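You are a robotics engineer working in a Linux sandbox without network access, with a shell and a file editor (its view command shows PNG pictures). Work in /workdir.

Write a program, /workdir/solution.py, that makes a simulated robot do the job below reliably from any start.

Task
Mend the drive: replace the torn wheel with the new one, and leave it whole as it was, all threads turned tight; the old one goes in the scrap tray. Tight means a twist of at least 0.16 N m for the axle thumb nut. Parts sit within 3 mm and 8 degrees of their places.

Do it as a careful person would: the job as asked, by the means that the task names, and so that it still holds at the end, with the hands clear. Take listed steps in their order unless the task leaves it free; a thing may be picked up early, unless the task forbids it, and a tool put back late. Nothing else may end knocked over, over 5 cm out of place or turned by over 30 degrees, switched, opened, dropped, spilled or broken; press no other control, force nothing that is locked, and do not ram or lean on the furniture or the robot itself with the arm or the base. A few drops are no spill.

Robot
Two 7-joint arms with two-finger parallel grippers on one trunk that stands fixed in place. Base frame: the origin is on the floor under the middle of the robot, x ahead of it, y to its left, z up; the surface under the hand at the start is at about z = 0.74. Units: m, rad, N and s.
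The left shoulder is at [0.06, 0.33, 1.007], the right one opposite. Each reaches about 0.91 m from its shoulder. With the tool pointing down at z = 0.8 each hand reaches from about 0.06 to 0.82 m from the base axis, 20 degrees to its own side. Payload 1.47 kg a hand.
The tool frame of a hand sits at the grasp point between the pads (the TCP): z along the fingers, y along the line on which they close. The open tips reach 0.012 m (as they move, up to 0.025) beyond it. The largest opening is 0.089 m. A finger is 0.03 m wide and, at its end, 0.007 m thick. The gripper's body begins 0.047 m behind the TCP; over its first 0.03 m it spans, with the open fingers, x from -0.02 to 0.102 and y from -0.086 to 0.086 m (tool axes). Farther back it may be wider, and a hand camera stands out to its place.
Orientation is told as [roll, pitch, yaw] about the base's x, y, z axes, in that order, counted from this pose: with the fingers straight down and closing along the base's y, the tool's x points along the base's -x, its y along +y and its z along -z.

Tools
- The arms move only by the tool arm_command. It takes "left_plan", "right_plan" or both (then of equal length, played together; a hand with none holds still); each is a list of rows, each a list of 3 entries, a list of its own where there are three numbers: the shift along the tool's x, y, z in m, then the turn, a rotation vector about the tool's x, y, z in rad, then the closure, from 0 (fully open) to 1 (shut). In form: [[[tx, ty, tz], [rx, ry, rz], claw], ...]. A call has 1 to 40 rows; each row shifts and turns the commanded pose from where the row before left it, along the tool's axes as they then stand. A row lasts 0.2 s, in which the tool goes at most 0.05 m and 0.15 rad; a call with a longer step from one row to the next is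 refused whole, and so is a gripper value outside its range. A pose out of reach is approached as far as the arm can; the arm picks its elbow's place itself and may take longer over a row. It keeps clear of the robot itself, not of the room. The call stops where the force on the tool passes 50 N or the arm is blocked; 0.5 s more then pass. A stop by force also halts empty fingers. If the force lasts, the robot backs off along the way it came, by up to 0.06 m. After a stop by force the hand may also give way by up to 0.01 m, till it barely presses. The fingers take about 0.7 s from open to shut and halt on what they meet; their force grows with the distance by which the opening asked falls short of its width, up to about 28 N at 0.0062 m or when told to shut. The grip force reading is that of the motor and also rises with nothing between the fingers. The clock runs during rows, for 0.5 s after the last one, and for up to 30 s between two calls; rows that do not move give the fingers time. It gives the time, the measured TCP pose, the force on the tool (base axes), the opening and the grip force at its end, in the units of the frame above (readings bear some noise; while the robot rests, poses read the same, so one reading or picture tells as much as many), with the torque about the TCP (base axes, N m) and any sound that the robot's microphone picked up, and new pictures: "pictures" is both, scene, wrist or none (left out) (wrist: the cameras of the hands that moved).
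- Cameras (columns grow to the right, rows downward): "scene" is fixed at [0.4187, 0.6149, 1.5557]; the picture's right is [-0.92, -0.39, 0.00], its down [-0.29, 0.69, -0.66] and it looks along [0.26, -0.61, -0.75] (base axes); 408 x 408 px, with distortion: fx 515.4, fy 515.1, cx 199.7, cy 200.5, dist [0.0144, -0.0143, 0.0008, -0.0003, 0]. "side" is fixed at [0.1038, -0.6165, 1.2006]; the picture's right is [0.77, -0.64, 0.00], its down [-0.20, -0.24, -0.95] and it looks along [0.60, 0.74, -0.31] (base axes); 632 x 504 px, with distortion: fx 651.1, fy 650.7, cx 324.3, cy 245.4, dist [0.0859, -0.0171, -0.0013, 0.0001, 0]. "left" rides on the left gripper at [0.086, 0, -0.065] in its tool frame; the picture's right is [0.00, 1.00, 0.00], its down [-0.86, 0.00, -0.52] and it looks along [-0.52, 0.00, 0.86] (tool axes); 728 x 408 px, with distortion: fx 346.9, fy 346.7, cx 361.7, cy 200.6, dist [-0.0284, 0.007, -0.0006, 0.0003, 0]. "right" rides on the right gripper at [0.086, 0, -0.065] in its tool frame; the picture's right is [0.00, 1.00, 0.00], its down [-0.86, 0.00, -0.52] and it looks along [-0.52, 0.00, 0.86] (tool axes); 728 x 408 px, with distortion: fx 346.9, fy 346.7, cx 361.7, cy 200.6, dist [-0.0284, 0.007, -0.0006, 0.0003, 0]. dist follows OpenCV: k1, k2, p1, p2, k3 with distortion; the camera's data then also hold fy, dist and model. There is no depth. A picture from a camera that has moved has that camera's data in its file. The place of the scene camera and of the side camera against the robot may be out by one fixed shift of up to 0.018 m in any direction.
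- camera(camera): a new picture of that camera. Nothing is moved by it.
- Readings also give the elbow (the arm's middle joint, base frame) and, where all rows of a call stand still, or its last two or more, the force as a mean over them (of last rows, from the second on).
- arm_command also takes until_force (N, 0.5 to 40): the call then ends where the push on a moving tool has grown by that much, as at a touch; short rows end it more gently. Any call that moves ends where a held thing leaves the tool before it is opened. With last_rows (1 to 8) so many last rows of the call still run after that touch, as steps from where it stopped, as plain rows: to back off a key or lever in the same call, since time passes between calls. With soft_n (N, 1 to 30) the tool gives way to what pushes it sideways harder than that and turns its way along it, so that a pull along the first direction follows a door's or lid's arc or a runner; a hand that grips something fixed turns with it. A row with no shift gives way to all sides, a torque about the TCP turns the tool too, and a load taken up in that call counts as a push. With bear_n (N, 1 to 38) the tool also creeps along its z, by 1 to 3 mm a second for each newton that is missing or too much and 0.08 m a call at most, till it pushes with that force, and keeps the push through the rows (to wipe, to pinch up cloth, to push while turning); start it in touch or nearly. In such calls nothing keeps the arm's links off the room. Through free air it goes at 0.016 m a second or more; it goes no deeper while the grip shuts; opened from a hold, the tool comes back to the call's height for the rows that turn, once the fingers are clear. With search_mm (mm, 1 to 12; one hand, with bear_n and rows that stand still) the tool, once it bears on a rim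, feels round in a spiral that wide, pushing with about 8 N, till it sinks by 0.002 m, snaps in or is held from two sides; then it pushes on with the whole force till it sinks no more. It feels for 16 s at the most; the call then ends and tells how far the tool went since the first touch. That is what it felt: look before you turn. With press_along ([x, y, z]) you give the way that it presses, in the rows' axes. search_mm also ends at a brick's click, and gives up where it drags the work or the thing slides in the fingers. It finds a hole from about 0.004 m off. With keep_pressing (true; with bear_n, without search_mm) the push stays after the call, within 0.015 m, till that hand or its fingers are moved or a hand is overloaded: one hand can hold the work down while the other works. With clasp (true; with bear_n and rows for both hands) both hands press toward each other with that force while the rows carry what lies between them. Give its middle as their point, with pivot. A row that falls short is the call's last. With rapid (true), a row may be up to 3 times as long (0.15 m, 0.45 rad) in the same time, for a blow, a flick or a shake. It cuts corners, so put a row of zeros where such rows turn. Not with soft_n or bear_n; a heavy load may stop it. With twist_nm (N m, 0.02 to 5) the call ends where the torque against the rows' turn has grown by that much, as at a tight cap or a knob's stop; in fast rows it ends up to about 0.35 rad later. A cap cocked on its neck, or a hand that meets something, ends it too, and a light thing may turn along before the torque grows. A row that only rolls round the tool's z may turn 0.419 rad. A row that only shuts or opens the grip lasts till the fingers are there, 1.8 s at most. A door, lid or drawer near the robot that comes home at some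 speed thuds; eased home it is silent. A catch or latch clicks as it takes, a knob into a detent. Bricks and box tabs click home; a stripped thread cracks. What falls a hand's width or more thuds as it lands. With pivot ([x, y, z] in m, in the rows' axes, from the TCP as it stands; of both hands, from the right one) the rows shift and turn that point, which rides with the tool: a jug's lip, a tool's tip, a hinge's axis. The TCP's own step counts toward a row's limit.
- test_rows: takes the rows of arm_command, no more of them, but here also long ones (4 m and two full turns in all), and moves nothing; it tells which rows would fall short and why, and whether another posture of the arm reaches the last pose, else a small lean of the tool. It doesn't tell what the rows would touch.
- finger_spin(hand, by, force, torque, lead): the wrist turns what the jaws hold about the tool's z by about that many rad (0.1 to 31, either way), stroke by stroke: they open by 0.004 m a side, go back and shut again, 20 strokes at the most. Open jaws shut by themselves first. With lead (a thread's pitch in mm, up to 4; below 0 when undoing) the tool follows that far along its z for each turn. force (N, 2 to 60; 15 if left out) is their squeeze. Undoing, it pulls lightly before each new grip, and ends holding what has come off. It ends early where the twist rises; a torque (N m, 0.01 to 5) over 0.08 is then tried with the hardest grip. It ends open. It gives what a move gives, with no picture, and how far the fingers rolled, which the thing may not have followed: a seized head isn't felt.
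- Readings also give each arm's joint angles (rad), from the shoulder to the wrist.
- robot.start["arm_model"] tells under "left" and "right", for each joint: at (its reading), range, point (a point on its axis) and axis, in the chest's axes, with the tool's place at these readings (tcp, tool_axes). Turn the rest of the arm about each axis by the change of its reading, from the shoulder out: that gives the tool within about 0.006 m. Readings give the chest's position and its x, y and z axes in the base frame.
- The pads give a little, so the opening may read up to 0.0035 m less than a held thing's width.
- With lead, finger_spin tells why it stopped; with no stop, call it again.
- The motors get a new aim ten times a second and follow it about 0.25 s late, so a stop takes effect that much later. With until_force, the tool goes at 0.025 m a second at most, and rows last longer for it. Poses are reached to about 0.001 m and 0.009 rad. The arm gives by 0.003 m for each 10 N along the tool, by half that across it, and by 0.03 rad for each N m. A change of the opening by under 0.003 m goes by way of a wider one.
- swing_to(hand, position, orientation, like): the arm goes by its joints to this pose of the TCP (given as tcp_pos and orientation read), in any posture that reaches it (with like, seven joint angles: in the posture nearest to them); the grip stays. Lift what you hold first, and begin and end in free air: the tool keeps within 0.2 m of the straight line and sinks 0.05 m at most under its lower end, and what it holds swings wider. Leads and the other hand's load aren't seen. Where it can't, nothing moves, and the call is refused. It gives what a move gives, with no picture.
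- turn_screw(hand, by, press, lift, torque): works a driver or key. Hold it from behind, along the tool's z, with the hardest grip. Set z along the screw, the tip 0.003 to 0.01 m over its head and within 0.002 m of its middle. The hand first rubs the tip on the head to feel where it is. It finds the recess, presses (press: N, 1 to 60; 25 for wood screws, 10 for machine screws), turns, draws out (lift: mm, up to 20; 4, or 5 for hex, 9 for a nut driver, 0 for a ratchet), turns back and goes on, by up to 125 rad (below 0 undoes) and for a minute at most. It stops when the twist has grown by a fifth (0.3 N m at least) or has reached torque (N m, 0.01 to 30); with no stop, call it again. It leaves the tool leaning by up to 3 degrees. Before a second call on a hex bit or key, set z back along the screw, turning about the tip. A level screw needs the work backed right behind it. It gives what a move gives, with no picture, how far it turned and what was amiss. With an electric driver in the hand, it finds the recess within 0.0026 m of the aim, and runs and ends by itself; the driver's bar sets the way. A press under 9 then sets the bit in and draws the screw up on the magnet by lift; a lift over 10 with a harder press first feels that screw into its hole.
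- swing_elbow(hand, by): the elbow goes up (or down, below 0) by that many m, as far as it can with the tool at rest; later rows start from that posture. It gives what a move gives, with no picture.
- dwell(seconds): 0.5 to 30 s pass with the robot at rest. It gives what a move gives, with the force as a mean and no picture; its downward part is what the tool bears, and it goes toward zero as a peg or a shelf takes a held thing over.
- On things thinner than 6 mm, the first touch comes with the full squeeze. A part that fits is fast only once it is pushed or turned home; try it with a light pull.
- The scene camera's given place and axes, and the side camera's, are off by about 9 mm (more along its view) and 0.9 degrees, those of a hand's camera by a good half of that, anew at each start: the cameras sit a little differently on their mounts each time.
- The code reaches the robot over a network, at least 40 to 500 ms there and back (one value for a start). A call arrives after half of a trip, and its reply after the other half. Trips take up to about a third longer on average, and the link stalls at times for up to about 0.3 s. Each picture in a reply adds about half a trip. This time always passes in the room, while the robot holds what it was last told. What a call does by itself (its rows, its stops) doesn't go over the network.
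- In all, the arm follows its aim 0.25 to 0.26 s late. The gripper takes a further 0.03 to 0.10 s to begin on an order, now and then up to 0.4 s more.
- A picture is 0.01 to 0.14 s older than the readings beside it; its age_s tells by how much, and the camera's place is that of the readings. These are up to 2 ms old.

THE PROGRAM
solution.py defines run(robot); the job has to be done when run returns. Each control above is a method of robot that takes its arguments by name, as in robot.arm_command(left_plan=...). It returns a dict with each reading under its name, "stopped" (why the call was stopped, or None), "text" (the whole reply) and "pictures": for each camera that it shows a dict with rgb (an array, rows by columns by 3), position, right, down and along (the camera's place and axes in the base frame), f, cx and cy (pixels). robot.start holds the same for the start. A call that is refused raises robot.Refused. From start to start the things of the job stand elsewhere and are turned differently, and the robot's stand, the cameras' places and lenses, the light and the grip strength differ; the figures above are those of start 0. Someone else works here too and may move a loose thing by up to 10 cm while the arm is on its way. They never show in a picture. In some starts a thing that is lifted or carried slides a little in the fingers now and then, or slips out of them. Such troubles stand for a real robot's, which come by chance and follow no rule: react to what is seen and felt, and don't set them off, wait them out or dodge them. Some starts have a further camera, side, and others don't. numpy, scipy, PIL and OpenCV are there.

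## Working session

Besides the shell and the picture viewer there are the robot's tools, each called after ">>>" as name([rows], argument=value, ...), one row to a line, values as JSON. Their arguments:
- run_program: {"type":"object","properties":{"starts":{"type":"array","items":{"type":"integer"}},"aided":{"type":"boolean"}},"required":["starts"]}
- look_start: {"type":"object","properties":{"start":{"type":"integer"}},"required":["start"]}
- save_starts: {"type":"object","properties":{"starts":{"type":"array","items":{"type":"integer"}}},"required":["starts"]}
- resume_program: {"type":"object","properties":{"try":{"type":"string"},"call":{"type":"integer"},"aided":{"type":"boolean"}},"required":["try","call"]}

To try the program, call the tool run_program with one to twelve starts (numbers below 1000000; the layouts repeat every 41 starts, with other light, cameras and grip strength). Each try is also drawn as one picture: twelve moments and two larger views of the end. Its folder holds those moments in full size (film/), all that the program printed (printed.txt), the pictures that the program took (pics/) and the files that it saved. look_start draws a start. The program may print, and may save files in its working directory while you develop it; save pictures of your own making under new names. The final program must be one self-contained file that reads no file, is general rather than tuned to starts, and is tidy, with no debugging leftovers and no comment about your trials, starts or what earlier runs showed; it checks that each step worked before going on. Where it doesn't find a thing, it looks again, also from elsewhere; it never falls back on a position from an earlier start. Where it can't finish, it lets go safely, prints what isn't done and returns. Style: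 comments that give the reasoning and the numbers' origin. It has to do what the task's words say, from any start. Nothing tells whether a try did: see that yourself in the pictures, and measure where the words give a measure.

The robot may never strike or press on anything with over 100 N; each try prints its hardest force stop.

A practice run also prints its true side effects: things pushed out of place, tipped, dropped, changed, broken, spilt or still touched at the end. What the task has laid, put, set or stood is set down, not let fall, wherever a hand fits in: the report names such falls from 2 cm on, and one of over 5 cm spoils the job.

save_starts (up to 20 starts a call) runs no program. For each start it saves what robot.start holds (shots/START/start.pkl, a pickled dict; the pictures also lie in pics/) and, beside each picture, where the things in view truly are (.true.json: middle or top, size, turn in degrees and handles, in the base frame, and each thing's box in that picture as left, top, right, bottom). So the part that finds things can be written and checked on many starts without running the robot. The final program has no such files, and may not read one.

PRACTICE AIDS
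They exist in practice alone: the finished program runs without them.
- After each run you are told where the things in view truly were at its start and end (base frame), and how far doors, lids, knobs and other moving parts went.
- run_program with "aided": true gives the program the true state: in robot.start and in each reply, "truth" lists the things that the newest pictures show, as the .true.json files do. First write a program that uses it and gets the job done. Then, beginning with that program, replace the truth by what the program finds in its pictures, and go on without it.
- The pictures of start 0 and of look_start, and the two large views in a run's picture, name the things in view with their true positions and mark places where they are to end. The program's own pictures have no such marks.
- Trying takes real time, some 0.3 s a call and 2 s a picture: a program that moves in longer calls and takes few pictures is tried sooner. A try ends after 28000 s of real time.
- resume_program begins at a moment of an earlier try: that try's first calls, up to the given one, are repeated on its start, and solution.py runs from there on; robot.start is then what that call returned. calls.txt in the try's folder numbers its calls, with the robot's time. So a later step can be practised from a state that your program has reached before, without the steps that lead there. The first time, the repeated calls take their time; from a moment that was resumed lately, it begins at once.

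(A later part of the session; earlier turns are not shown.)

View /workdir/tmp/scene0.png

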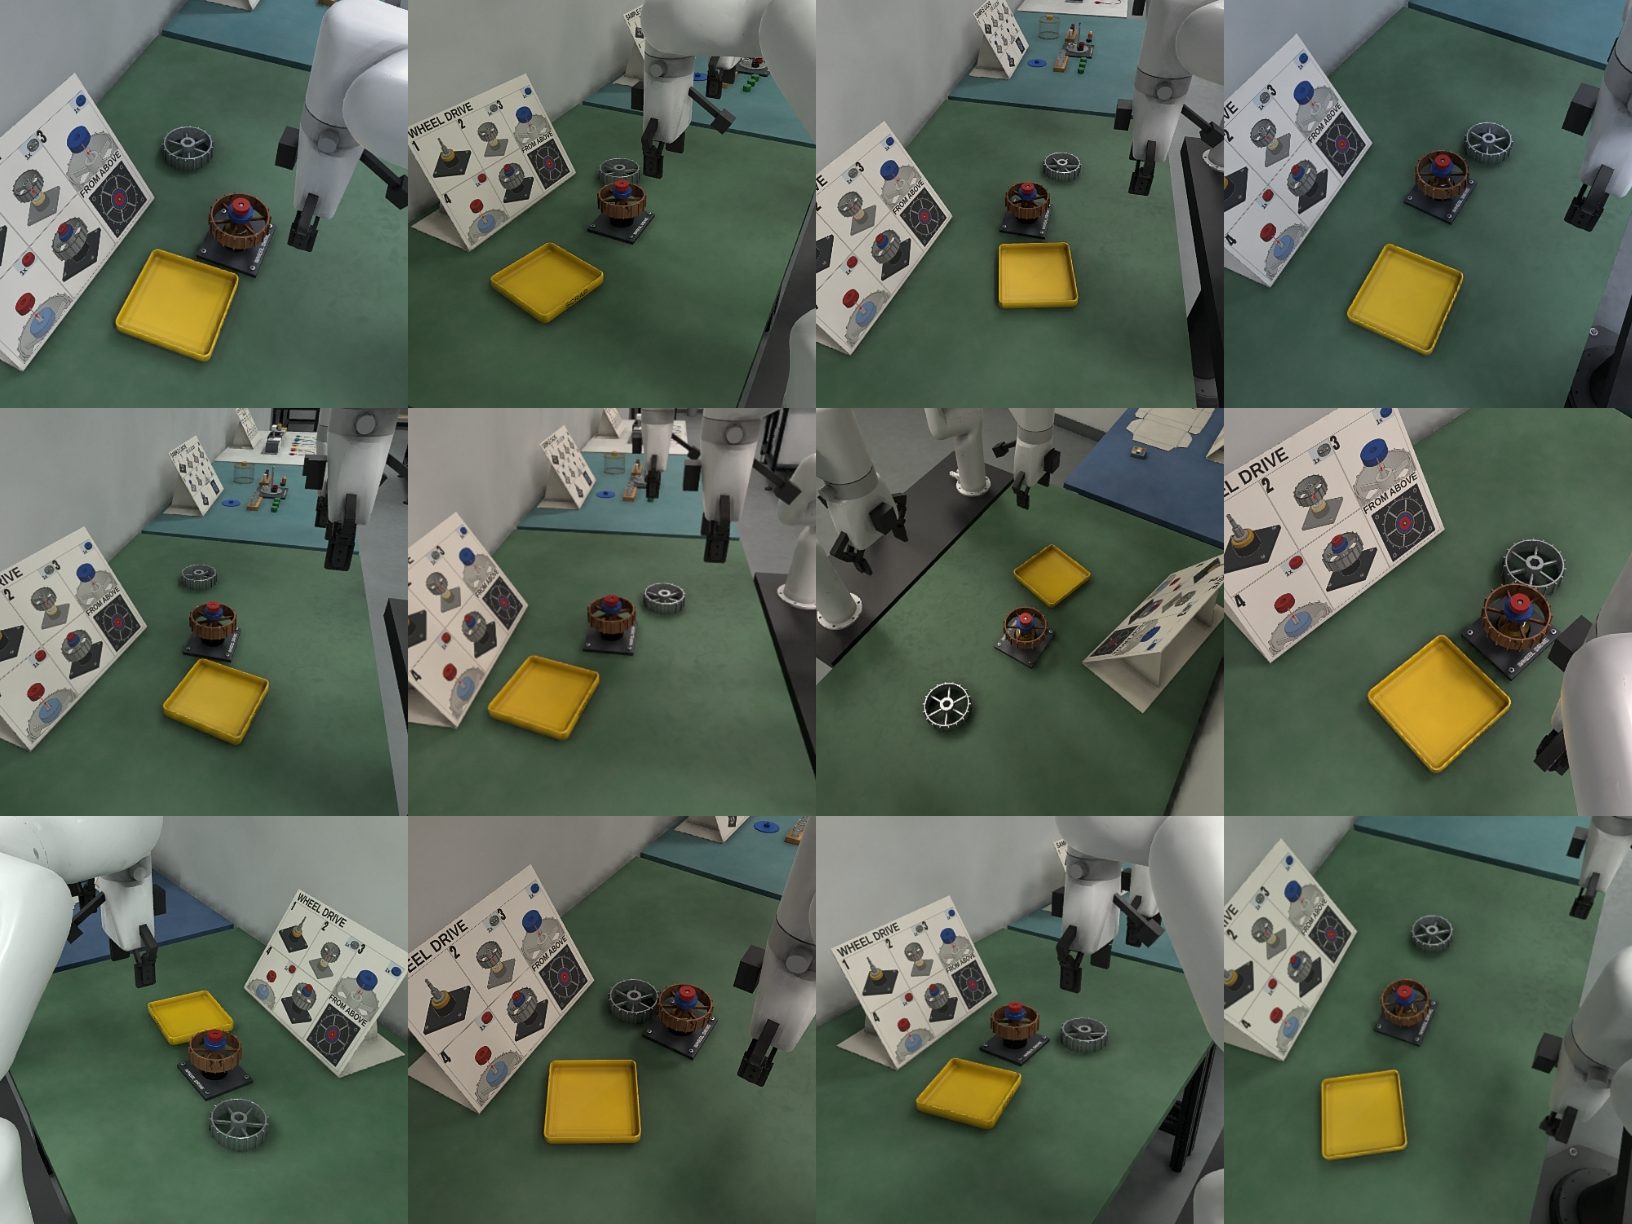

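View /workdir/tmp/scene1.png

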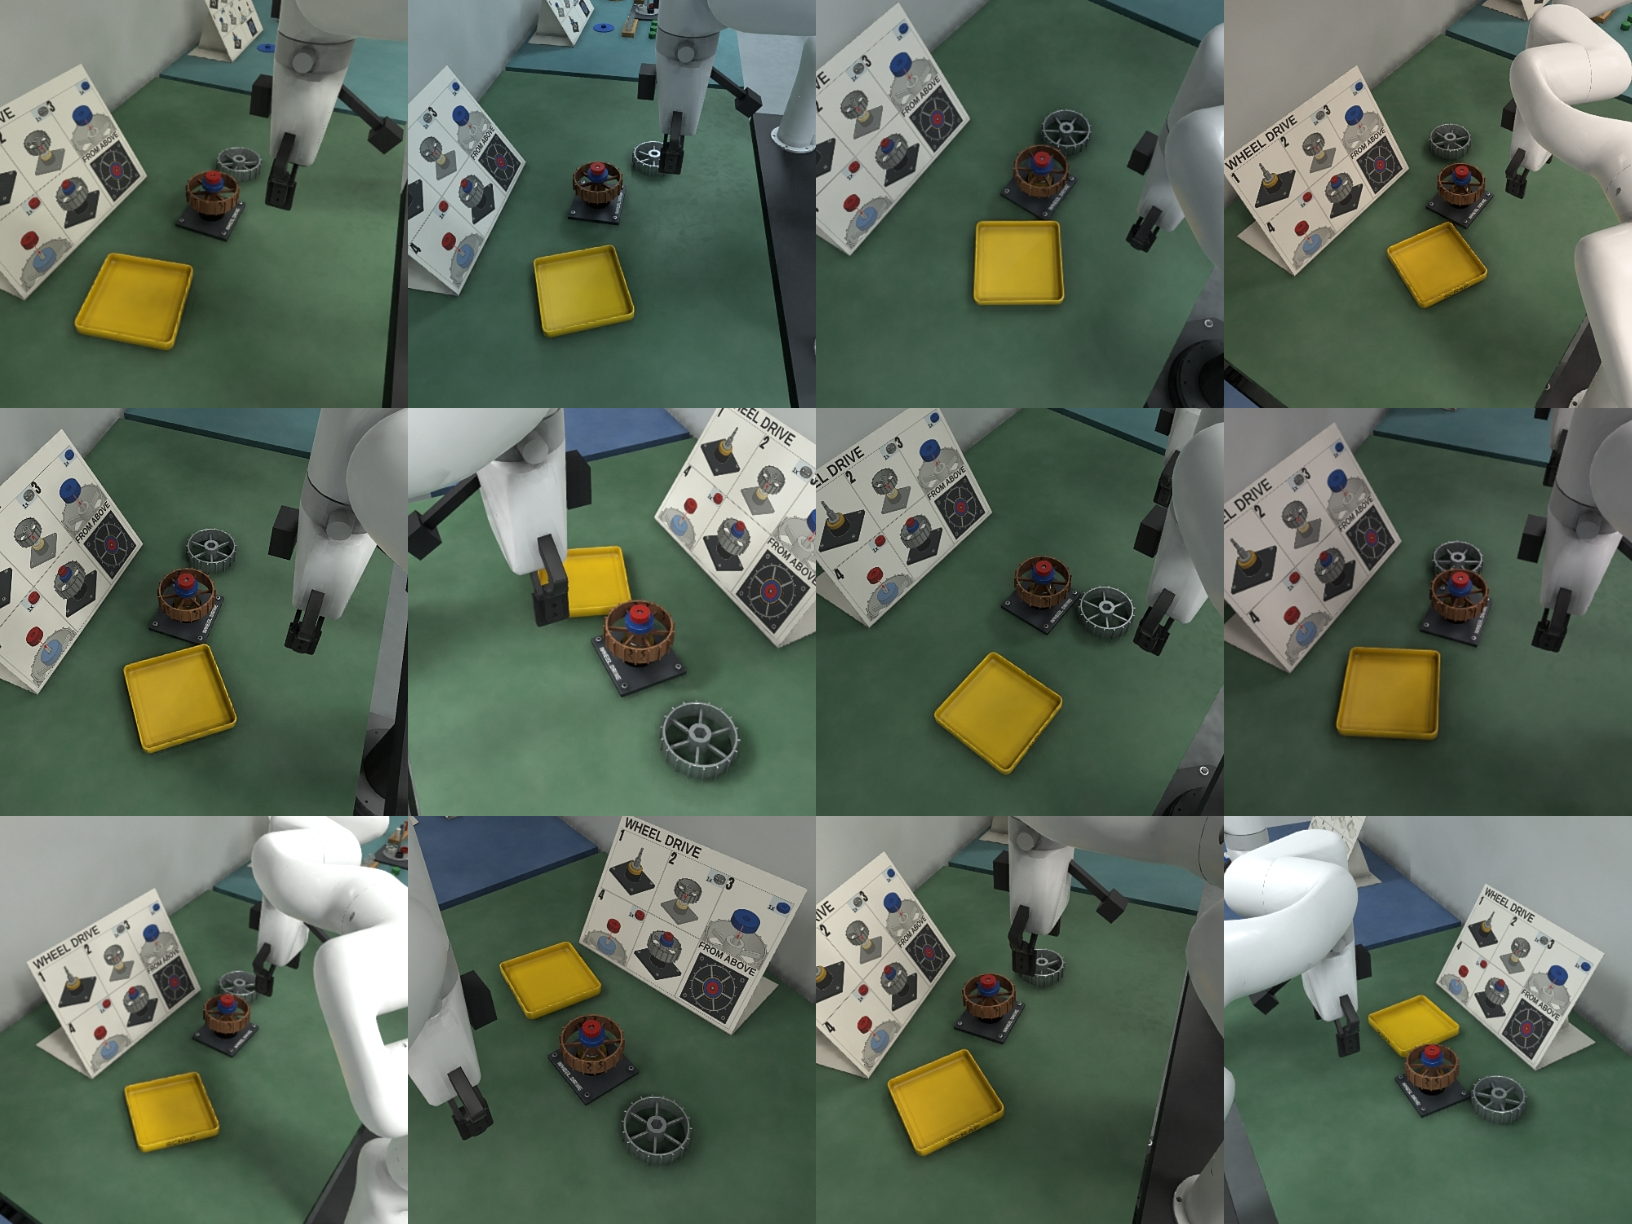

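```bash
mkdir -p /workdir/dev; cd /workdir; cat > dev/lib.py <<'EOF'
import numpy as np, cv2, pickle
from scipy.spatial.transform import Rotation as Rot
R0 = np.diag([-1.0, 1.0, -1.0])
def rmat(rpy): return Rot.from_euler('xyz', rpy).as_matrix() @ R0
def rpy_of(R): return Rot.from_matrix(R @ R0).as_euler('xyz')
class Dev:
    def __init__(s, robot):
        s.r = robot; s.last = robot.start; s.claw = {'left':0.0,'right':0.0}; s.n = 0
        for h in s.claw:
            w = s.last[h+'_gripper_width']
            s.claw[h] = 0.0 if w > 0.087 else 1.0
    def pose(s, h):
        return np.array(s.last[h+'_tcp_pos']), rmat(s.last[h+'_orientation'])
    def rows(s, h, p, R, claw, step=0.04, turn=0.12, n=1):
        p0, Ra = s.pose(h)
        p = np.asarray(p, float)
        rv = Rot.from_matrix(Ra.T @ R).as_rotvec()
        n = max(n, int(np.ceil(max(np.linalg.norm(p-p0)/step, np.linalg.norm(rv)/turn))))
        out = []
        for i in range(n):
            Ri = Ra @ Rot.from_rotvec(rv*i/n).as_matrix()
            out.append([(Ri.T @ (p-p0)/n).tolist(), (rv/n).tolist(), claw])
        return out
    def show(s, h, tag=''):
        L = s.last
        print(tag, 't', L['time_s'], h, L[h+'_tcp_pos'], L[h+'_orientation'], 'F', L[h+'_wrist_force'], 'T', L[h+'_torque'], 'w', L[h+'_gripper_width'], 'gf', L[h+'_gripper_force'], 'stop', L['stopped'])
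    def go(s, h, p, R=None, claw=None, step=0.04, turn=0.12, n=1, tag='', **kw):
        if R is None: R = s.pose(h)[1]
        if claw is not None: s.claw[h] = claw
        rows = s.rows(h, p, R, s.claw[h], step, turn, n)
        while rows:
            s.last = s.r.arm_command(**{h+'_plan': rows[:40]}, **kw); rows = rows[40:]
            if s.last['stopped']: break
        s.show(h, tag)
        return s.last
    def grip(s, h, claw, **kw):
        s.claw[h] = claw
        s.last = s.r.arm_command(**{h+'_plan': [[[0,0,0],[0,0,0],claw]]*2}, **kw)
        s.show(h, 'grip')
        return s.last
    def pic(s, cam, name):
        r = s.r.camera(camera=cam)
        p = r['pictures'][cam]
        d = {k:v for k,v in r.items() if k!='pictures'}
        pickle.dump({'pic':p, 'reply':d, 'last':{k:v for k,v in s.last.items() if k!='pictures'}}, open(name+'.pkl','wb'))
        cv2.imwrite(name+'.png', p['rgb'][:,:,::-1])
        return p
    def look(s, h, target, dist, yaw=0.0, pitch=0.0, name=None):
        R = rmat([0, pitch, yaw])
        along = R @ np.array([-0.518, 0, 0.855])
        cam = np.array(target) - along*dist
        p = cam - R @ np.array([0.086, 0, -0.065])
        s.go(h, p, R, tag='look')
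        if name: s.pic(h, name)
def claw_for(w): return float(np.clip(1 - w/0.089, 0, 1))
def truth(r):
    return {t['name']: t for t in r['truth']} if isinstance(r['truth'], list) else r['truth']
EOF
cat > dev/e1.py <<'EOF'
def run(robot):
    d = Dev(robot)
    print(robot.start['truth'])
    W = np.array([0.754,-0.174,0.774]); D = np.array([0.565,0.02,0.84])
    d.look('right', W, 0.20, 0, 0.0, 'wheel_a')
    print(d.last['text'])
    d.look('right', W, 0.16, 0, 0.5, 'wheel_b')
    d.look('right', W, 0.115, 0, 0.54, 'wheel_c')
    d.go('right', [0.45,-0.3,1.05], rmat([0,0,0]))
    d.look('left', D, 0.20, 0, 0.0, 'drive_a')
    d.look('left', D, 0.13, 0, 0.5, 'drive_b')
    d.look('left', D+[0,0,0.1], 0.20, 0, 0.0)
    d.look('left', D+[0,0,-0.03], 0.20, 0, -0.6, 'drive_c')
    d.go('left', [0.6,0.1,1.0], rmat([0,-0.6,0]))
    d.pic('left','card_a')
    d.go('left', [0.72,0.15,0.98], rmat([0,-0.5,0]))
    d.pic('left','card_b')
    print(d.last['text'])
EOF
cat dev/lib.py dev/e1.py > solution.py
```

```text
(no output)
```

>>> run_program(starts=[0], aided=true)

```text
start 0: the program ran to its end; ended at 27 s after 18 calls; force stops 0; side effects: none; picture: runs/003_start0/film.png
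truly, at the start (base frame, m): new wheel middle [0.754, -0.174, 0.757], turned -62.0 degrees; clamp disc middle [0.565, 0.02, 0.832], turned -90.0 degrees; axle thumb nut middle [0.565, 0.02, 0.846], turned -90.0 degrees; torn wheel middle [0.565, 0.02, 0.809], turned -90.0 degrees; scrap top [0.612, 0.193, 0.744], turned -88.0 degrees; scrap tray middle [0.612, 0.193, 0.752], turned -88.0 degrees
truly, at the end (base frame, m): new wheel middle [0.754, -0.174, 0.757], turned -62.0 degrees; clamp disc middle [0.565, 0.02, 0.832], turned -90.0 degrees; axle thumb nut middle [0.565, 0.02, 0.846], turned -90.0 degrees; torn wheel middle [0.565, 0.02, 0.809], turned -90.0 degrees; scrap top [0.612, 0.193, 0.744], turned -88.0 degrees; leaflet middle [0.873, 0.185, 0.873], turned -94.0 degrees; scrap tray middle [0.612, 0.193, 0.752], turned -88.0 degrees
, -0.04, 1.299, -2.674]
left_elbow: [0.0536, 0.3463, 1.304]
right_tcp_pos: [0.738, -0.1715, 0.8814]
right_orientation: [0.0, 0.0, 0.002]
right_wrist_force: [-0.3, 0.0, 0.2]
right_torque: [0.0, 0.01, -0.01]
right_gripper_width: 0.089
right_gripper_force: 0.1
right_joint angles: [0.407, 0.986, -0.396, 0.846, 0.337, 1.36, -3.037]
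right_elbow: [0.3157, -0.2434, 1.1255]
right joints allow a turn about the tool's z of: [6.283, 0.0]
chest position: [-0.0001, 0.0001, 1.0071]
chest axes: [[1.0, 0.0, 0.0], [0.0, 1.0, 0.0], [0.0, 0.0, 1.0]]
look t 6.0 right [0.7436, -0.1729, 0.8757] [-0.003, 0.049, 0.002] F [-0.1, 0.7, 0.1] T [0.02, -0.02, 0.03] w 0.089 gf 0.1 stop None
look t 7.5 right [0.7436, -0.1729, 0.8756] [-0.003, 0.049, 0.002] F [-0.1, 0.5, 0.5] T [0.01, 0.0, -0.01] w 0.089 gf 0.0 stop None
 t 11.0 right [0.4504, -0.3017, 1.0493] [0.005, 0.002, 0.002] F [0.6, -0.1, 0.0] T [-0.01, 0.0, 0.0] w 0.089 gf 0.0 stop None
look t 13.6 left [0.5458, 0.0219, 0.9463] [0.0, 0.0, 0.0] F [-0.2, -0.5, -0.2] T [0.01, 0.01, 0.05] w 0.0888 gf 0.0 stop None
look t 15.9 left [0.594, 0.0187, 0.8833] [0.0, 0.419, -0.002] F [0.0, 0.1, -0.5] T [-0.03, 0.04, 0.0] w 0.0888 gf 0.0 stop None
look t 19.1 left [0.5477, 0.0202, 1.0445] [-0.002, -0.005, 0.002] F [0.4, 0.8, 0.2] T [0.0, 0.01, -0.01] w 0.0888 gf 0.1 stop None
look t 21.1 left [0.4897, 0.0199, 0.8883] [0.005, -0.597, -0.003] F [-0.6, 0.3, -0.1] T [-0.01, -0.02, 0.0] w 0.0888 gf 0.1 stop None
 t 23.3 left [0.6016, 0.0999, 1.0002] [-0.004, -0.595, 0.0] F [-0.4, -0.6, -0.2] T [0.01, 0.01, 0.0] w 0.0888 gf 0.0 stop None
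 t 26.2 left [0.7201, 0.1493, 0.9809] [0.002, -0.504, -0.002] F [-0.1, 1.4, 0.0] T [0.0, 0.0, -0.01] w 0.0888 gf 0.1 stop None
time_s: 26.2
left_tcp_pos: [0.7201, 0.1493, 0.9809]
left_orientation: [0.002, -0.504, -0.002]
left_wrist_force: [-0.1, 1.4, 0.0]
left_torque: [0.0, 0.0, -0.01]
left_gripper_width: 0.0888
left_gripper_force: 0.1
left_joint angles: [0.284, 0.407, 0.014, 1.649, -0.257, 0.614, -2.672]
left_elbow: [0.2146, 0.284, 1.255]
right_tcp_pos: [0.4506, -0.3012, 1.0489]
right_orientation: [0.004, 0.005, 0.002]
right_wrist_force: [0.2, 0.0, 0.1]
right_torque: [0.01, -0.02, 0.03]
right_gripper_width: 0.089
right_gripper_force: 0.0
right_joint angles: [0.504, -0.318, -0.372, 2.103, -0.112, 1.34, -2.967]
right_elbow: [0.0305, -0.3677, 1.3006]
left joints allow a turn about the tool's z of: [0.524, -6.283]
chest position: [-0.0001, 0.0001, 1.0071]
chest axes: [[1.0, 0.0, 0.0], [0.0, 1.0, 0.0], [0.0, 0.0, 1.0]]
```

```bash
cd /workdir/runs/003_start0; ls . pics film; cat calls.txt; head -30 printed.txt; python3 -c "
import cv2,numpy as np
L=[cv2.imread(n+'.png') for n in ['wheel_a','wheel_b','drive_a','drive_b','drive_c','card_a']]
cv2.imwrite('/workdir/tmp/m.png',np.vstack([np.hstack(L[r*2:r*2+2]) for r in range(3)]))
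"
```

```text
.:
calls.txt
card_a.pkl
card_a.png
card_b.pkl
card_b.png
drive_a.pkl
drive_a.png
drive_b.pkl
drive_b.png
drive_c.pkl
drive_c.png
film
film.png
pics
printed.txt
solution.py
wheel_a.pkl
wheel_a.png
wheel_b.pkl
wheel_b.png
wheel_c.pkl
wheel_c.png

film:
00_0s.png
01_0s.png
02_6s.png
03_6s.png
04_14s.png
05_14s.png
06_19s.png
07_19s.png
08_26s.png
09_26s.png
10_27s.png
11_27s.png

pics:
000_left.json
000_left.png
000_right.json
000_right.png
000_scene.json
000_scene.png
000_side.json
000_side.png
002_right.json
002_right.png
005_right.json
005_right.png
007_right.json
007_right.png
011_left.json
011_left.png
013_left.json
013_left.png
017_left.json
017_left.png
019_left.json
019_left.png
022_left.json
022_left.png
1 3.6 s arm_command
2 4.0 s camera
3 6.0 s arm_command
4 6.3 s camera
5 7.5 s arm_command
6 7.8 s camera
7 11.0 s arm_command
8 13.6 s arm_command
9 13.9 s camera
10 15.9 s arm_command
11 16.2 s camera
12 19.1 s arm_command
13 21.1 s arm_command
14 21.3 s camera
15 23.3 s arm_command
16 23.6 s camera
17 26.2 s arm_command
18 26.5 s camera
[{'name': 'new wheel', 'centre': [0.754, -0.174, 0.757], 'size': [0.115, 0.116, 0.034], 'yaw': -62.0, 'tilt': 0, 'foot_top_z': [0.74, 0.774]}, {'name': 'clamp disc', 'centre': [0.565, 0.02, 0.832], 'size': [0.046, 0.046, 0.012], 'yaw': -90.0, 'tilt': 0, 'foot_top_z': [0.826, 0.838]}, {'name': 'axle thumb nut', 'centre': [0.565, 0.02, 0.846], 'size': [0.032, 0.032, 0.016], 'yaw': -90.0, 'tilt': 0, 'foot_top_z': [0.838, 0.854]}, {'name': 'torn wheel', 'centre': [0.565, 0.02, 0.809], 'size': [0.115, 0.116, 0.034], 'yaw': -90.0, 'tilt': 0, 'foot_top_z': [0.792, 0.826]}, {'name': 'scrap', 'top': [0.612, 0.193, 0.744], 'size': [0.164, 0.164], 'yaw': -88.0}, {'name': 'scrap tray', 'centre': [0.612, 0.193, 0.752], 'size': [0.17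, 0.17, 0.025], 'yaw': -88.0, 'tilt': 0, 'foot_top_z': [0.74, 0.765]}]
look t 3.6 right [0.738, -0.1715, 0.8814] [0.0, 0.0, 0.002] F [-0.3, 0.0, 0.2] T [0.0, 0.01, -0.01] w 0.089 gf 0.1 stop None
time_s: 3.6
left_tcp_pos: [0.4355, 0.1568, 1.0395]
left_orientation: [0.0, 0.0, 0.0]
left_wrist_force: [-0.4, -0.2, 0.2]
left_torque: [-0.02, 0.0, 0.0]
left_gripper_width: 0.0888
left_gripper_force: 0.0
left_joint angles: [0.625, -0.225, -0.173, 2.066, -0.04, 1.299, -2.674]
left_elbow: [0.0536, 0.3463, 1.304]
right_tcp_pos: [0.738, -0.1715, 0.8814]
right_orientation: [0.0, 0.0, 0.002]
right_wrist_force: [-0.3, 0.0, 0.2]
right_torque: [0.0, 0.01, -0.01]
right_gripper_width: 0.089
right_gripper_force: 0.1
right_joint angles: [0.407, 0.986, -0.396, 0.846, 0.337, 1.36, -3.037]
right_elbow: [0.3157, -0.2434, 1.1255]
right joints allow a turn about the tool's z of: [6.283, 0.0]
chest position: [-0.0001, 0.0001, 1.0071]
chest axes: [[1.0, 0.0, 0.0], [0.0, 1.0, 0.0], [0.0, 0.0, 1.0]]
look t 6.0 right [0.7436, -0.1729, 0.8757] [-0.003, 0.049, 0.002] F [-0.1, 0.7, 0.1] T [0.02, -0.02, 0.03] w 0.089 gf 0.1 stop None
look t 7.5 right [0.7436, -0.1729, 0.8756] [-0.003, 0.049, 0.002] F [-0.1, 0.5, 0.5] T [0.01, 0.0, -0.01] w 0.089 gf 0.0 stop None
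 t 11.0 right [0.4504, -0.3017, 1.0493] [0.005, 0.002, 0.002] F [0.6, -0.1, 0.0] T [-0.01, 0.0, 0.0] w 0.089 gf 0.0 stop None
look t 13.6 left [0.5458, 0.0219, 0.9463] [0.0, 0.0, 0.0] F [-0.2, -0.5, -0.2] T [0.01, 0.01, 0.05] w 0.0888 gf 0.0 stop None
look t 15.9 left [0.594, 0.0187, 0.8833] [0.0, 0.419, -0.002] F [0.0, 0.1, -0.5] T [-0.03, 0.04, 0.0] w 0.0888 gf 0.0 stop None
look t 19.1 left [0.5477, 0.0202, 1.0445] [-0.002, -0.005, 0.002] F [0.4, 0.8, 0.2] T [0.0, 0.01, -0.01] w 0.0888 gf 0.1 stop None
look t 21.1 left [0.4897, 0.0199, 0.8883] [0.005, -0.597, -0.003] F [-0.6, 0.3, -0.1] T [-0.01, -0.02, 0.0] w 0.0888 gf 0.1 stop None
 t 23.3 left [0.6016, 0.0999, 1.0002] [-0.004, -0.595, 0.0] F [-0.4, -0.6, -0.2] T [0.01, 0.01, 0.0] w 0.0888 gf 0.0 stop None
```

View /workdir/tmp/m.png

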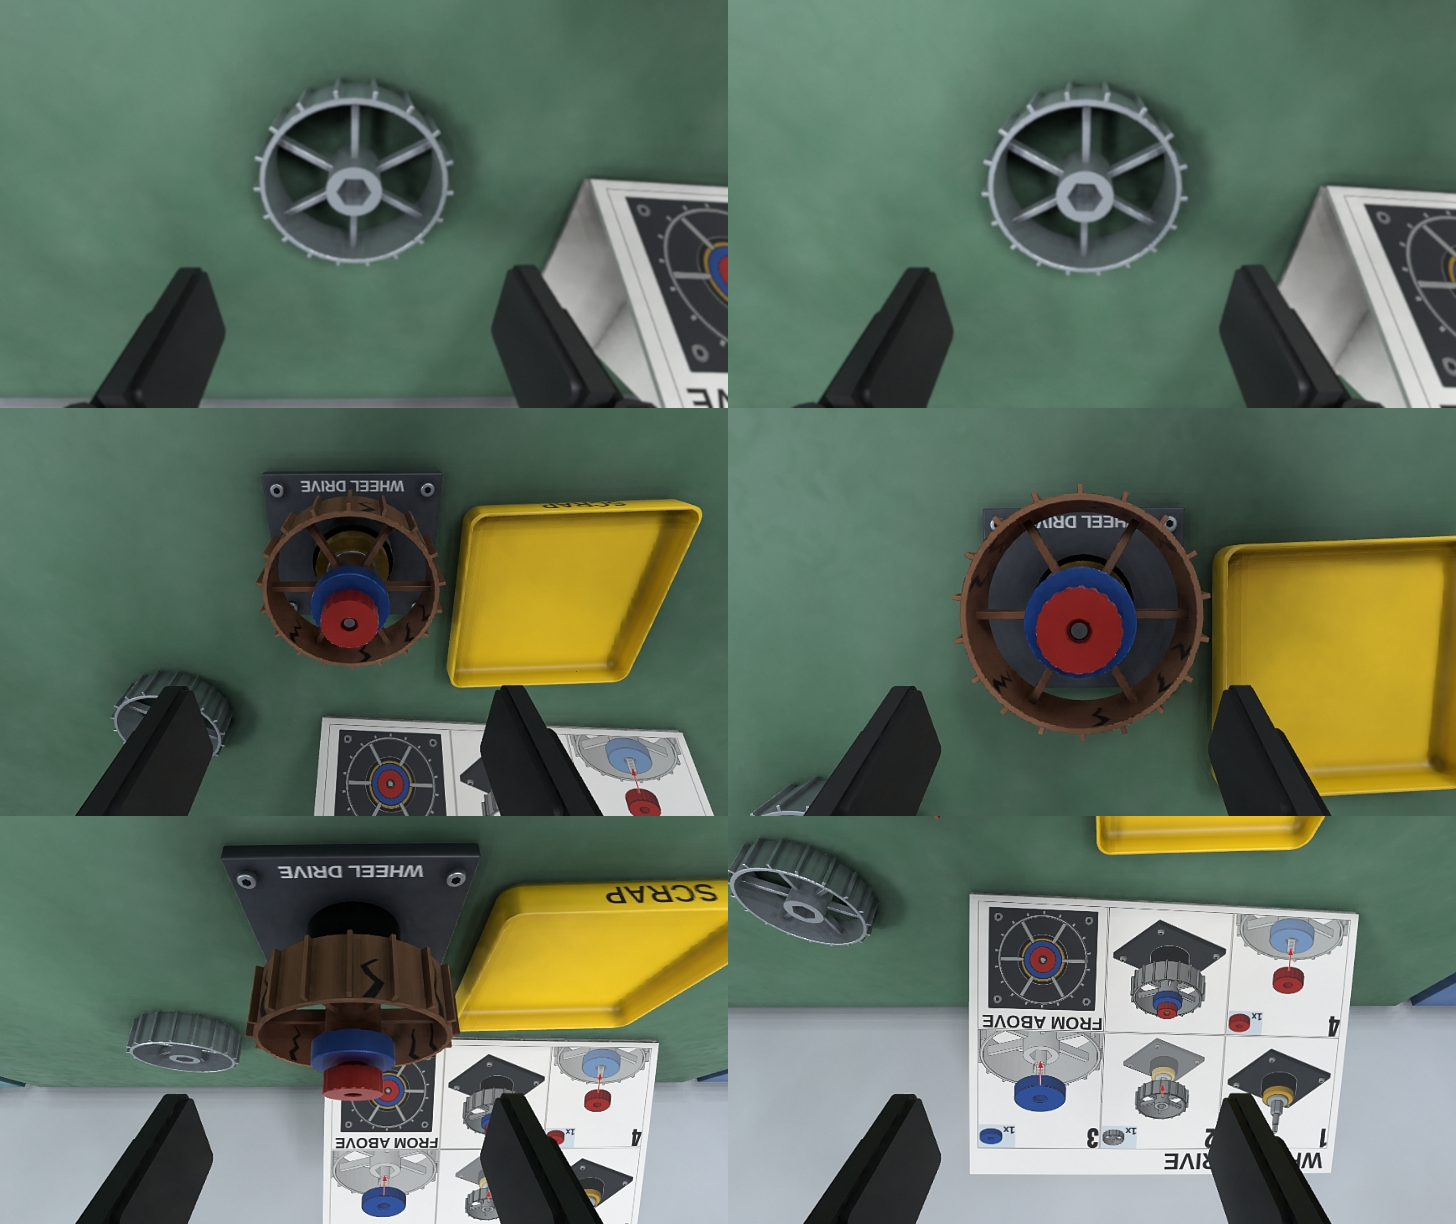

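```bash
cd /workdir/runs/003_start0; python3 -c "
import cv2,numpy as np
a=cv2.imread('card_b.png')[::-1,::-1]
a=cv2.resize(a,None,fx=2,fy=2,interpolation=cv2.INTER_CUBIC)
w=cv2.resize(cv2.imread('wheel_a.png')[60:280,230:473],(728,660),interpolation=cv2.INTER_CUBIC)
d=cv2.resize(cv2.imread('drive_c.png')[60:300,220:485],(728,660),interpolation=cv2.INTER_CUBIC)
d=(255*(d/255.)**0.6).astype(np.uint8)
cv2.imwrite('/workdir/tmp/m.png',np.vstack([a,np.hstack([w,d])]))
"
```

```text
(no output)
```

View /workdir/tmp/m.png

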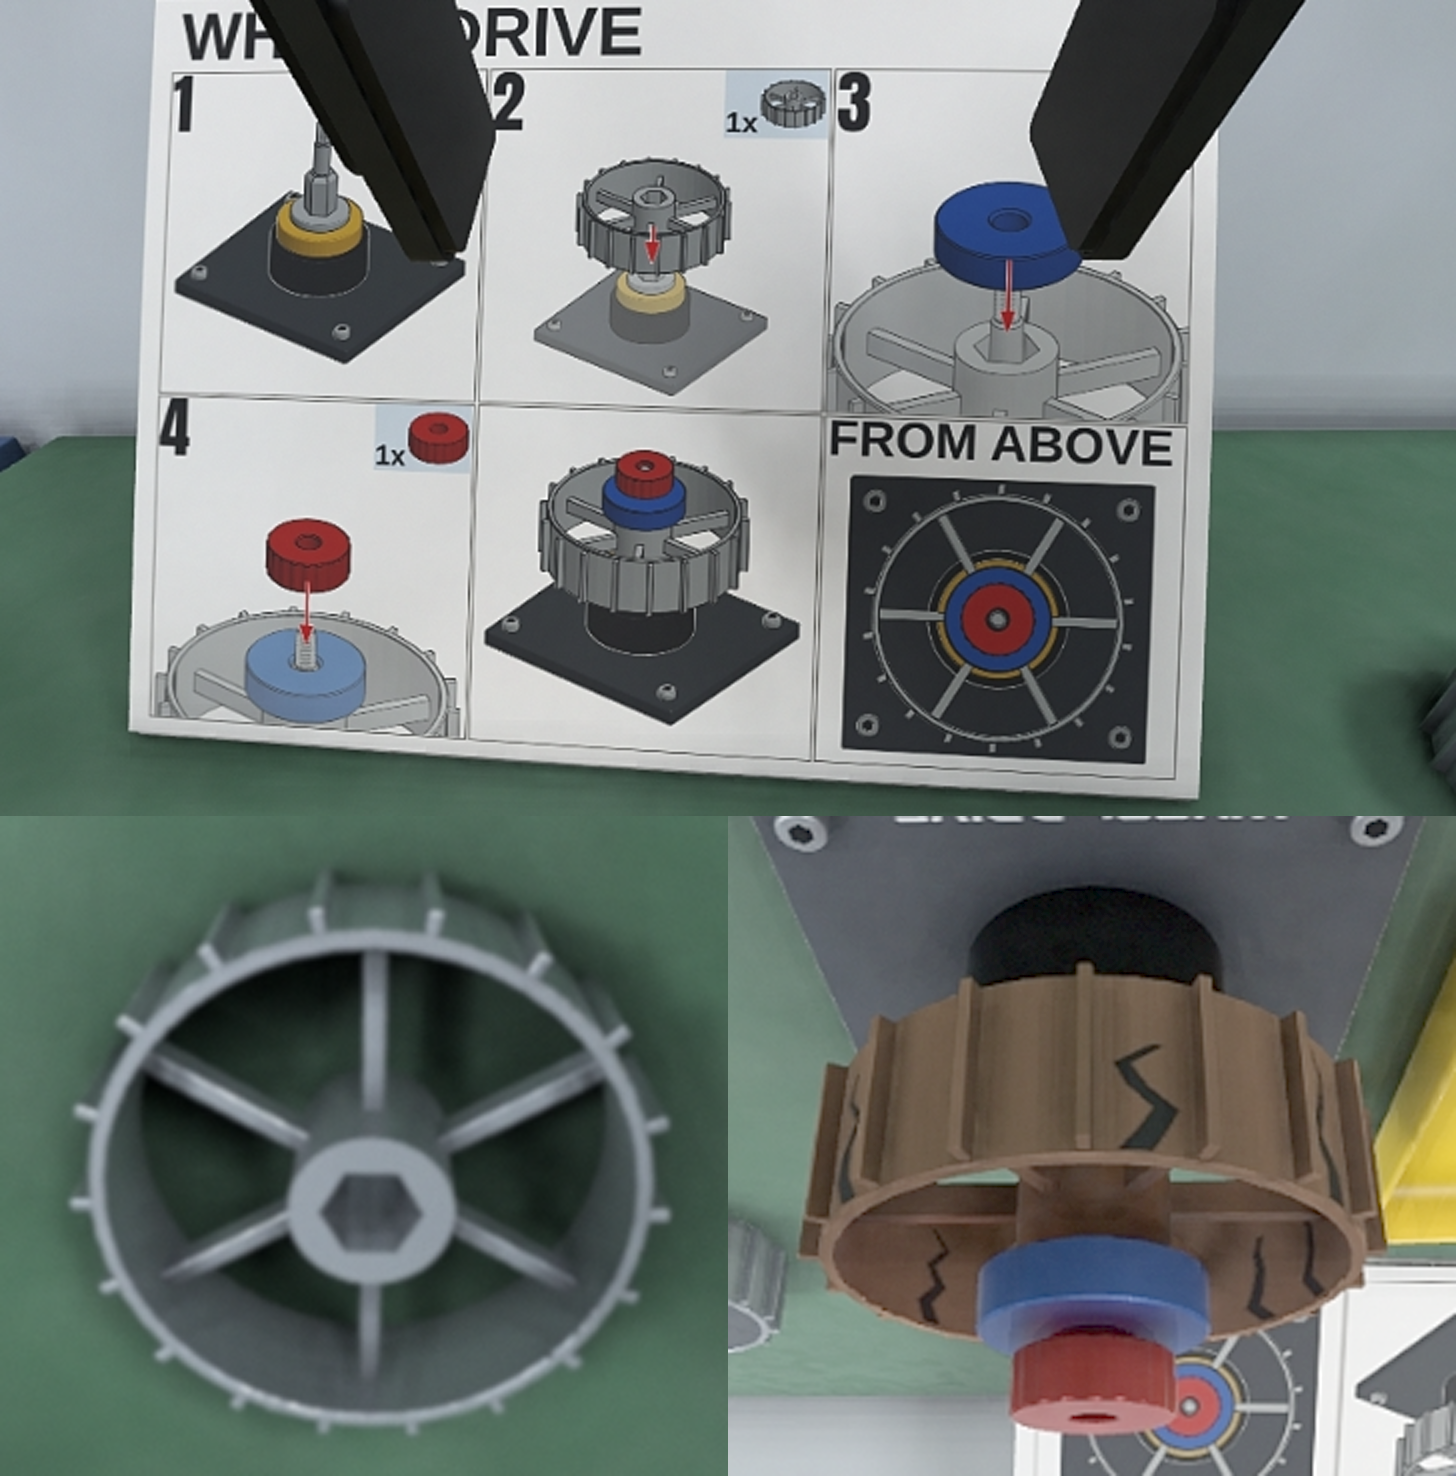

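```bash
cd /workdir; cat > dev/e2.py <<'EOF'
def run(robot):
    d = Dev(robot)
    R = rmat([0,0,0.5])
    d.go('right', [0.40,-0.3,1.0], rmat([0,0,-0.5]))
    d.go('left', [0.40,0.25,0.80], R)
    for w in [0.089,0.07,0.055,0.046,0.038,0.03,0.015,0.0]:
        d.go('left', [0.40,0.25,0.775], R, claw=claw_for(w))
        d.go('left', [0.40,0.25,0.745], R, n=30, until_force=3, tag='touch %.3f'%w)
        if w==0.089: print(d.last['text'])
        d.go('left', [0.40,0.25,0.775], R)
    d.go('left', [0.42,0.2,0.92], R, claw=claw_for(0.05))
    R = rmat([0,0,1.0])
    d.go('left', [0.565,0.02,0.92], R)
    d.go('left', [0.565,0.02,0.865], R)
    d.go('left', [0.565,0.02,0.865], R)
    d.pic('left','n0')
    r = robot.test_rows(left_plan=[[[0,0,0],[0,0,3.0],0.5],[[0,0,0],[0,0,-6.0],0.5]])
    print(r)
    for k in range(6):
        d.last = robot.finger_spin(hand='left', by=-6.28*2, force=15, lead=-1.25, torque=0.5)
        print(d.last['text'].split('right_elbow')[1], d.last['text'][:300]); d.show('left','spin')
        r = robot.camera(camera='left'); print([t for t in r['truth'] if 'nut' in t['name'] or 'torn' in t['name']])
        if d.last['left_gripper_width'] < 0.033: break
    d.pic('left','n1')
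EOF
cat dev/lib.py dev/e2.py > solution.py
```

```text
(no output)
```

>>> run_program(starts=[0], aided=true)

```text
start 0: the program ran to its end; ended at 260 s after 41 calls; force stops 0; side effects: wd nut is still touched; picture: runs/004_start0/film.png
truly, at the start (base frame, m): new wheel middle [0.754, -0.174, 0.757], turned -62.0 degrees; clamp disc middle [0.565, 0.02, 0.832], turned -90.0 degrees; axle thumb nut middle [0.565, 0.02, 0.846], turned -90.0 degrees; torn wheel middle [0.565, 0.02, 0.809], turned -90.0 degrees; scrap top [0.612, 0.193, 0.744], turned -88.0 degrees; scrap tray middle [0.612, 0.193, 0.752], turned -88.0 degrees
truly, at the end (base frame, m): new wheel middle [0.754, -0.174, 0.757], turned -62.0 degrees; clamp disc middle [0.565, 0.02, 0.832], turned -90.0 degrees; axle thumb nut middle [0.564, 0.021, 0.861], turned -171.0 degrees; torn wheel middle [0.565, 0.02, 0.809], turned -90.0 degrees; scrap top [0.612, 0.193, 0.744], turned -88.0 degrees; scrap tray middle [0.612, 0.193, 0.752], turned -88.0 degrees; leaflet middle [0.873, 0.185, 0.873], turned -94.0 degrees
t_force: [0.4, 0.2, 0.5]
left_mean force: [0.17, -0.17, 0.08]
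left_torque: [-0.01, 0.0, 0.02]
left_gripper_width: 0.0481
left_gripper_force: 0.0
left_joint angles: [0.749, 0.524, -0.244, 1.625, 0
spin t 175.8 left [0.5652, 0.0199, 0.8707] [-0.012, -0.003, -2.148] F [0.4, 0.2, 0.5] T [-0.01, 0.0, 0.02] w 0.0481 gf 0.0 stop None
[{'name': 'axle thumb nut', 'centre': [0.565, 0.02, 0.851], 'size': [0.032, 0.032, 0.016], 'yaw': -91.0, 'tilt': 0, 'foot_top_z': [0.843, 0.859]}, {'name': 'torn wheel', 'centre': [0.565, 0.02, 0.809], 'size': [0.115, 0.116, 0.034], 'yaw': -90.0, 'tilt': 0, 'foot_top_z': [0.792, 0.826]}]
: [-0.008, -0.4168, 1.2859]
chest position: [-0.0001, 0.0001, 1.0071]
chest axes: [[1.0, 0.0, 0.0], [0.0, 1.0, 0.0], [0.0, 0.0, 1.0]]
fingers rolled: -12.566
strokes: 6 time_s: 238.8
left_tcp_pos: [0.5654, 0.0204, 0.8736]
left_orientation: [-0.004, -0.002, -2.161]
left_wrist_force: [0.2, -0.4, 0.8]
left_mean force: [-0.06, 0.07, 0.01]
left_torque: [0.02, 0.01, -0.01]
left_gripper_width: 0.0481
left_gripper_force: 0.1
left_joint angles: [0.731, 0.511, -0.222, 1.634,
spin t 238.8 left [0.5654, 0.0204, 0.8736] [-0.004, -0.002, -2.161] F [0.2, -0.4, 0.8] T [0.02, 0.01, -0.01] w 0.0481 gf 0.1 stop None
[{'name': 'axle thumb nut', 'centre': [0.565, 0.02, 0.854], 'size': [0.032, 0.032, 0.016], 'yaw': -91.0, 'tilt': 0, 'foot_top_z': [0.846, 0.862]}, {'name': 'torn wheel', 'centre': [0.565, 0.02, 0.809], 'size': [0.115, 0.116, 0.034], 'yaw': -90.0, 'tilt': 0, 'foot_top_z': [0.792, 0.826]}]
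: [-0.008, -0.4168, 1.2859]
chest position: [-0.0001, 0.0001, 1.0071]
chest axes: [[1.0, 0.0, 0.0], [0.0, 1.0, 0.0], [0.0, 0.0, 1.0]]
fingers rolled: -4.887
strokes: 3
stopped: it has come off its thread and is still held time_s: 258.6
left_tcp_pos: [0.5651, 0.0201, 0.8802]
left_orientation: [0.002, 0.009, -0.414]
left_wrist_force: [0.5, 0.9, 0.1]
left_torque: [0.02, -0.02, -0.01]
left_gripper_width: 0.0321
left_gripper_force: 27.8
left_joint angles: [1.026, 0.574, -0.597, 1.609, 0.353, 1.075, 3.06]
left_elbow: [0.18
spin t 258.6 left [0.5651, 0.0201, 0.8802] [0.002, 0.009, -0.414] F [0.5, 0.9, 0.1] T [0.02, -0.02, -0.01] w 0.0321 gf 27.8 stop it has come off its thread and is still held
[{'name': 'axle thumb nut', 'centre': [0.564, 0.021, 0.861], 'size': [0.032, 0.032, 0.016], 'yaw': -171.0, 'tilt': 1, 'foot_top_z': [0.852, 0.869]}, {'name': 'torn wheel', 'centre': [0.565, 0.02, 0.809], 'size': [0.115, 0.116, 0.034], 'yaw': -90.0, 'tilt': 0, 'foot_top_z': [0.792, 0.826]}]
```

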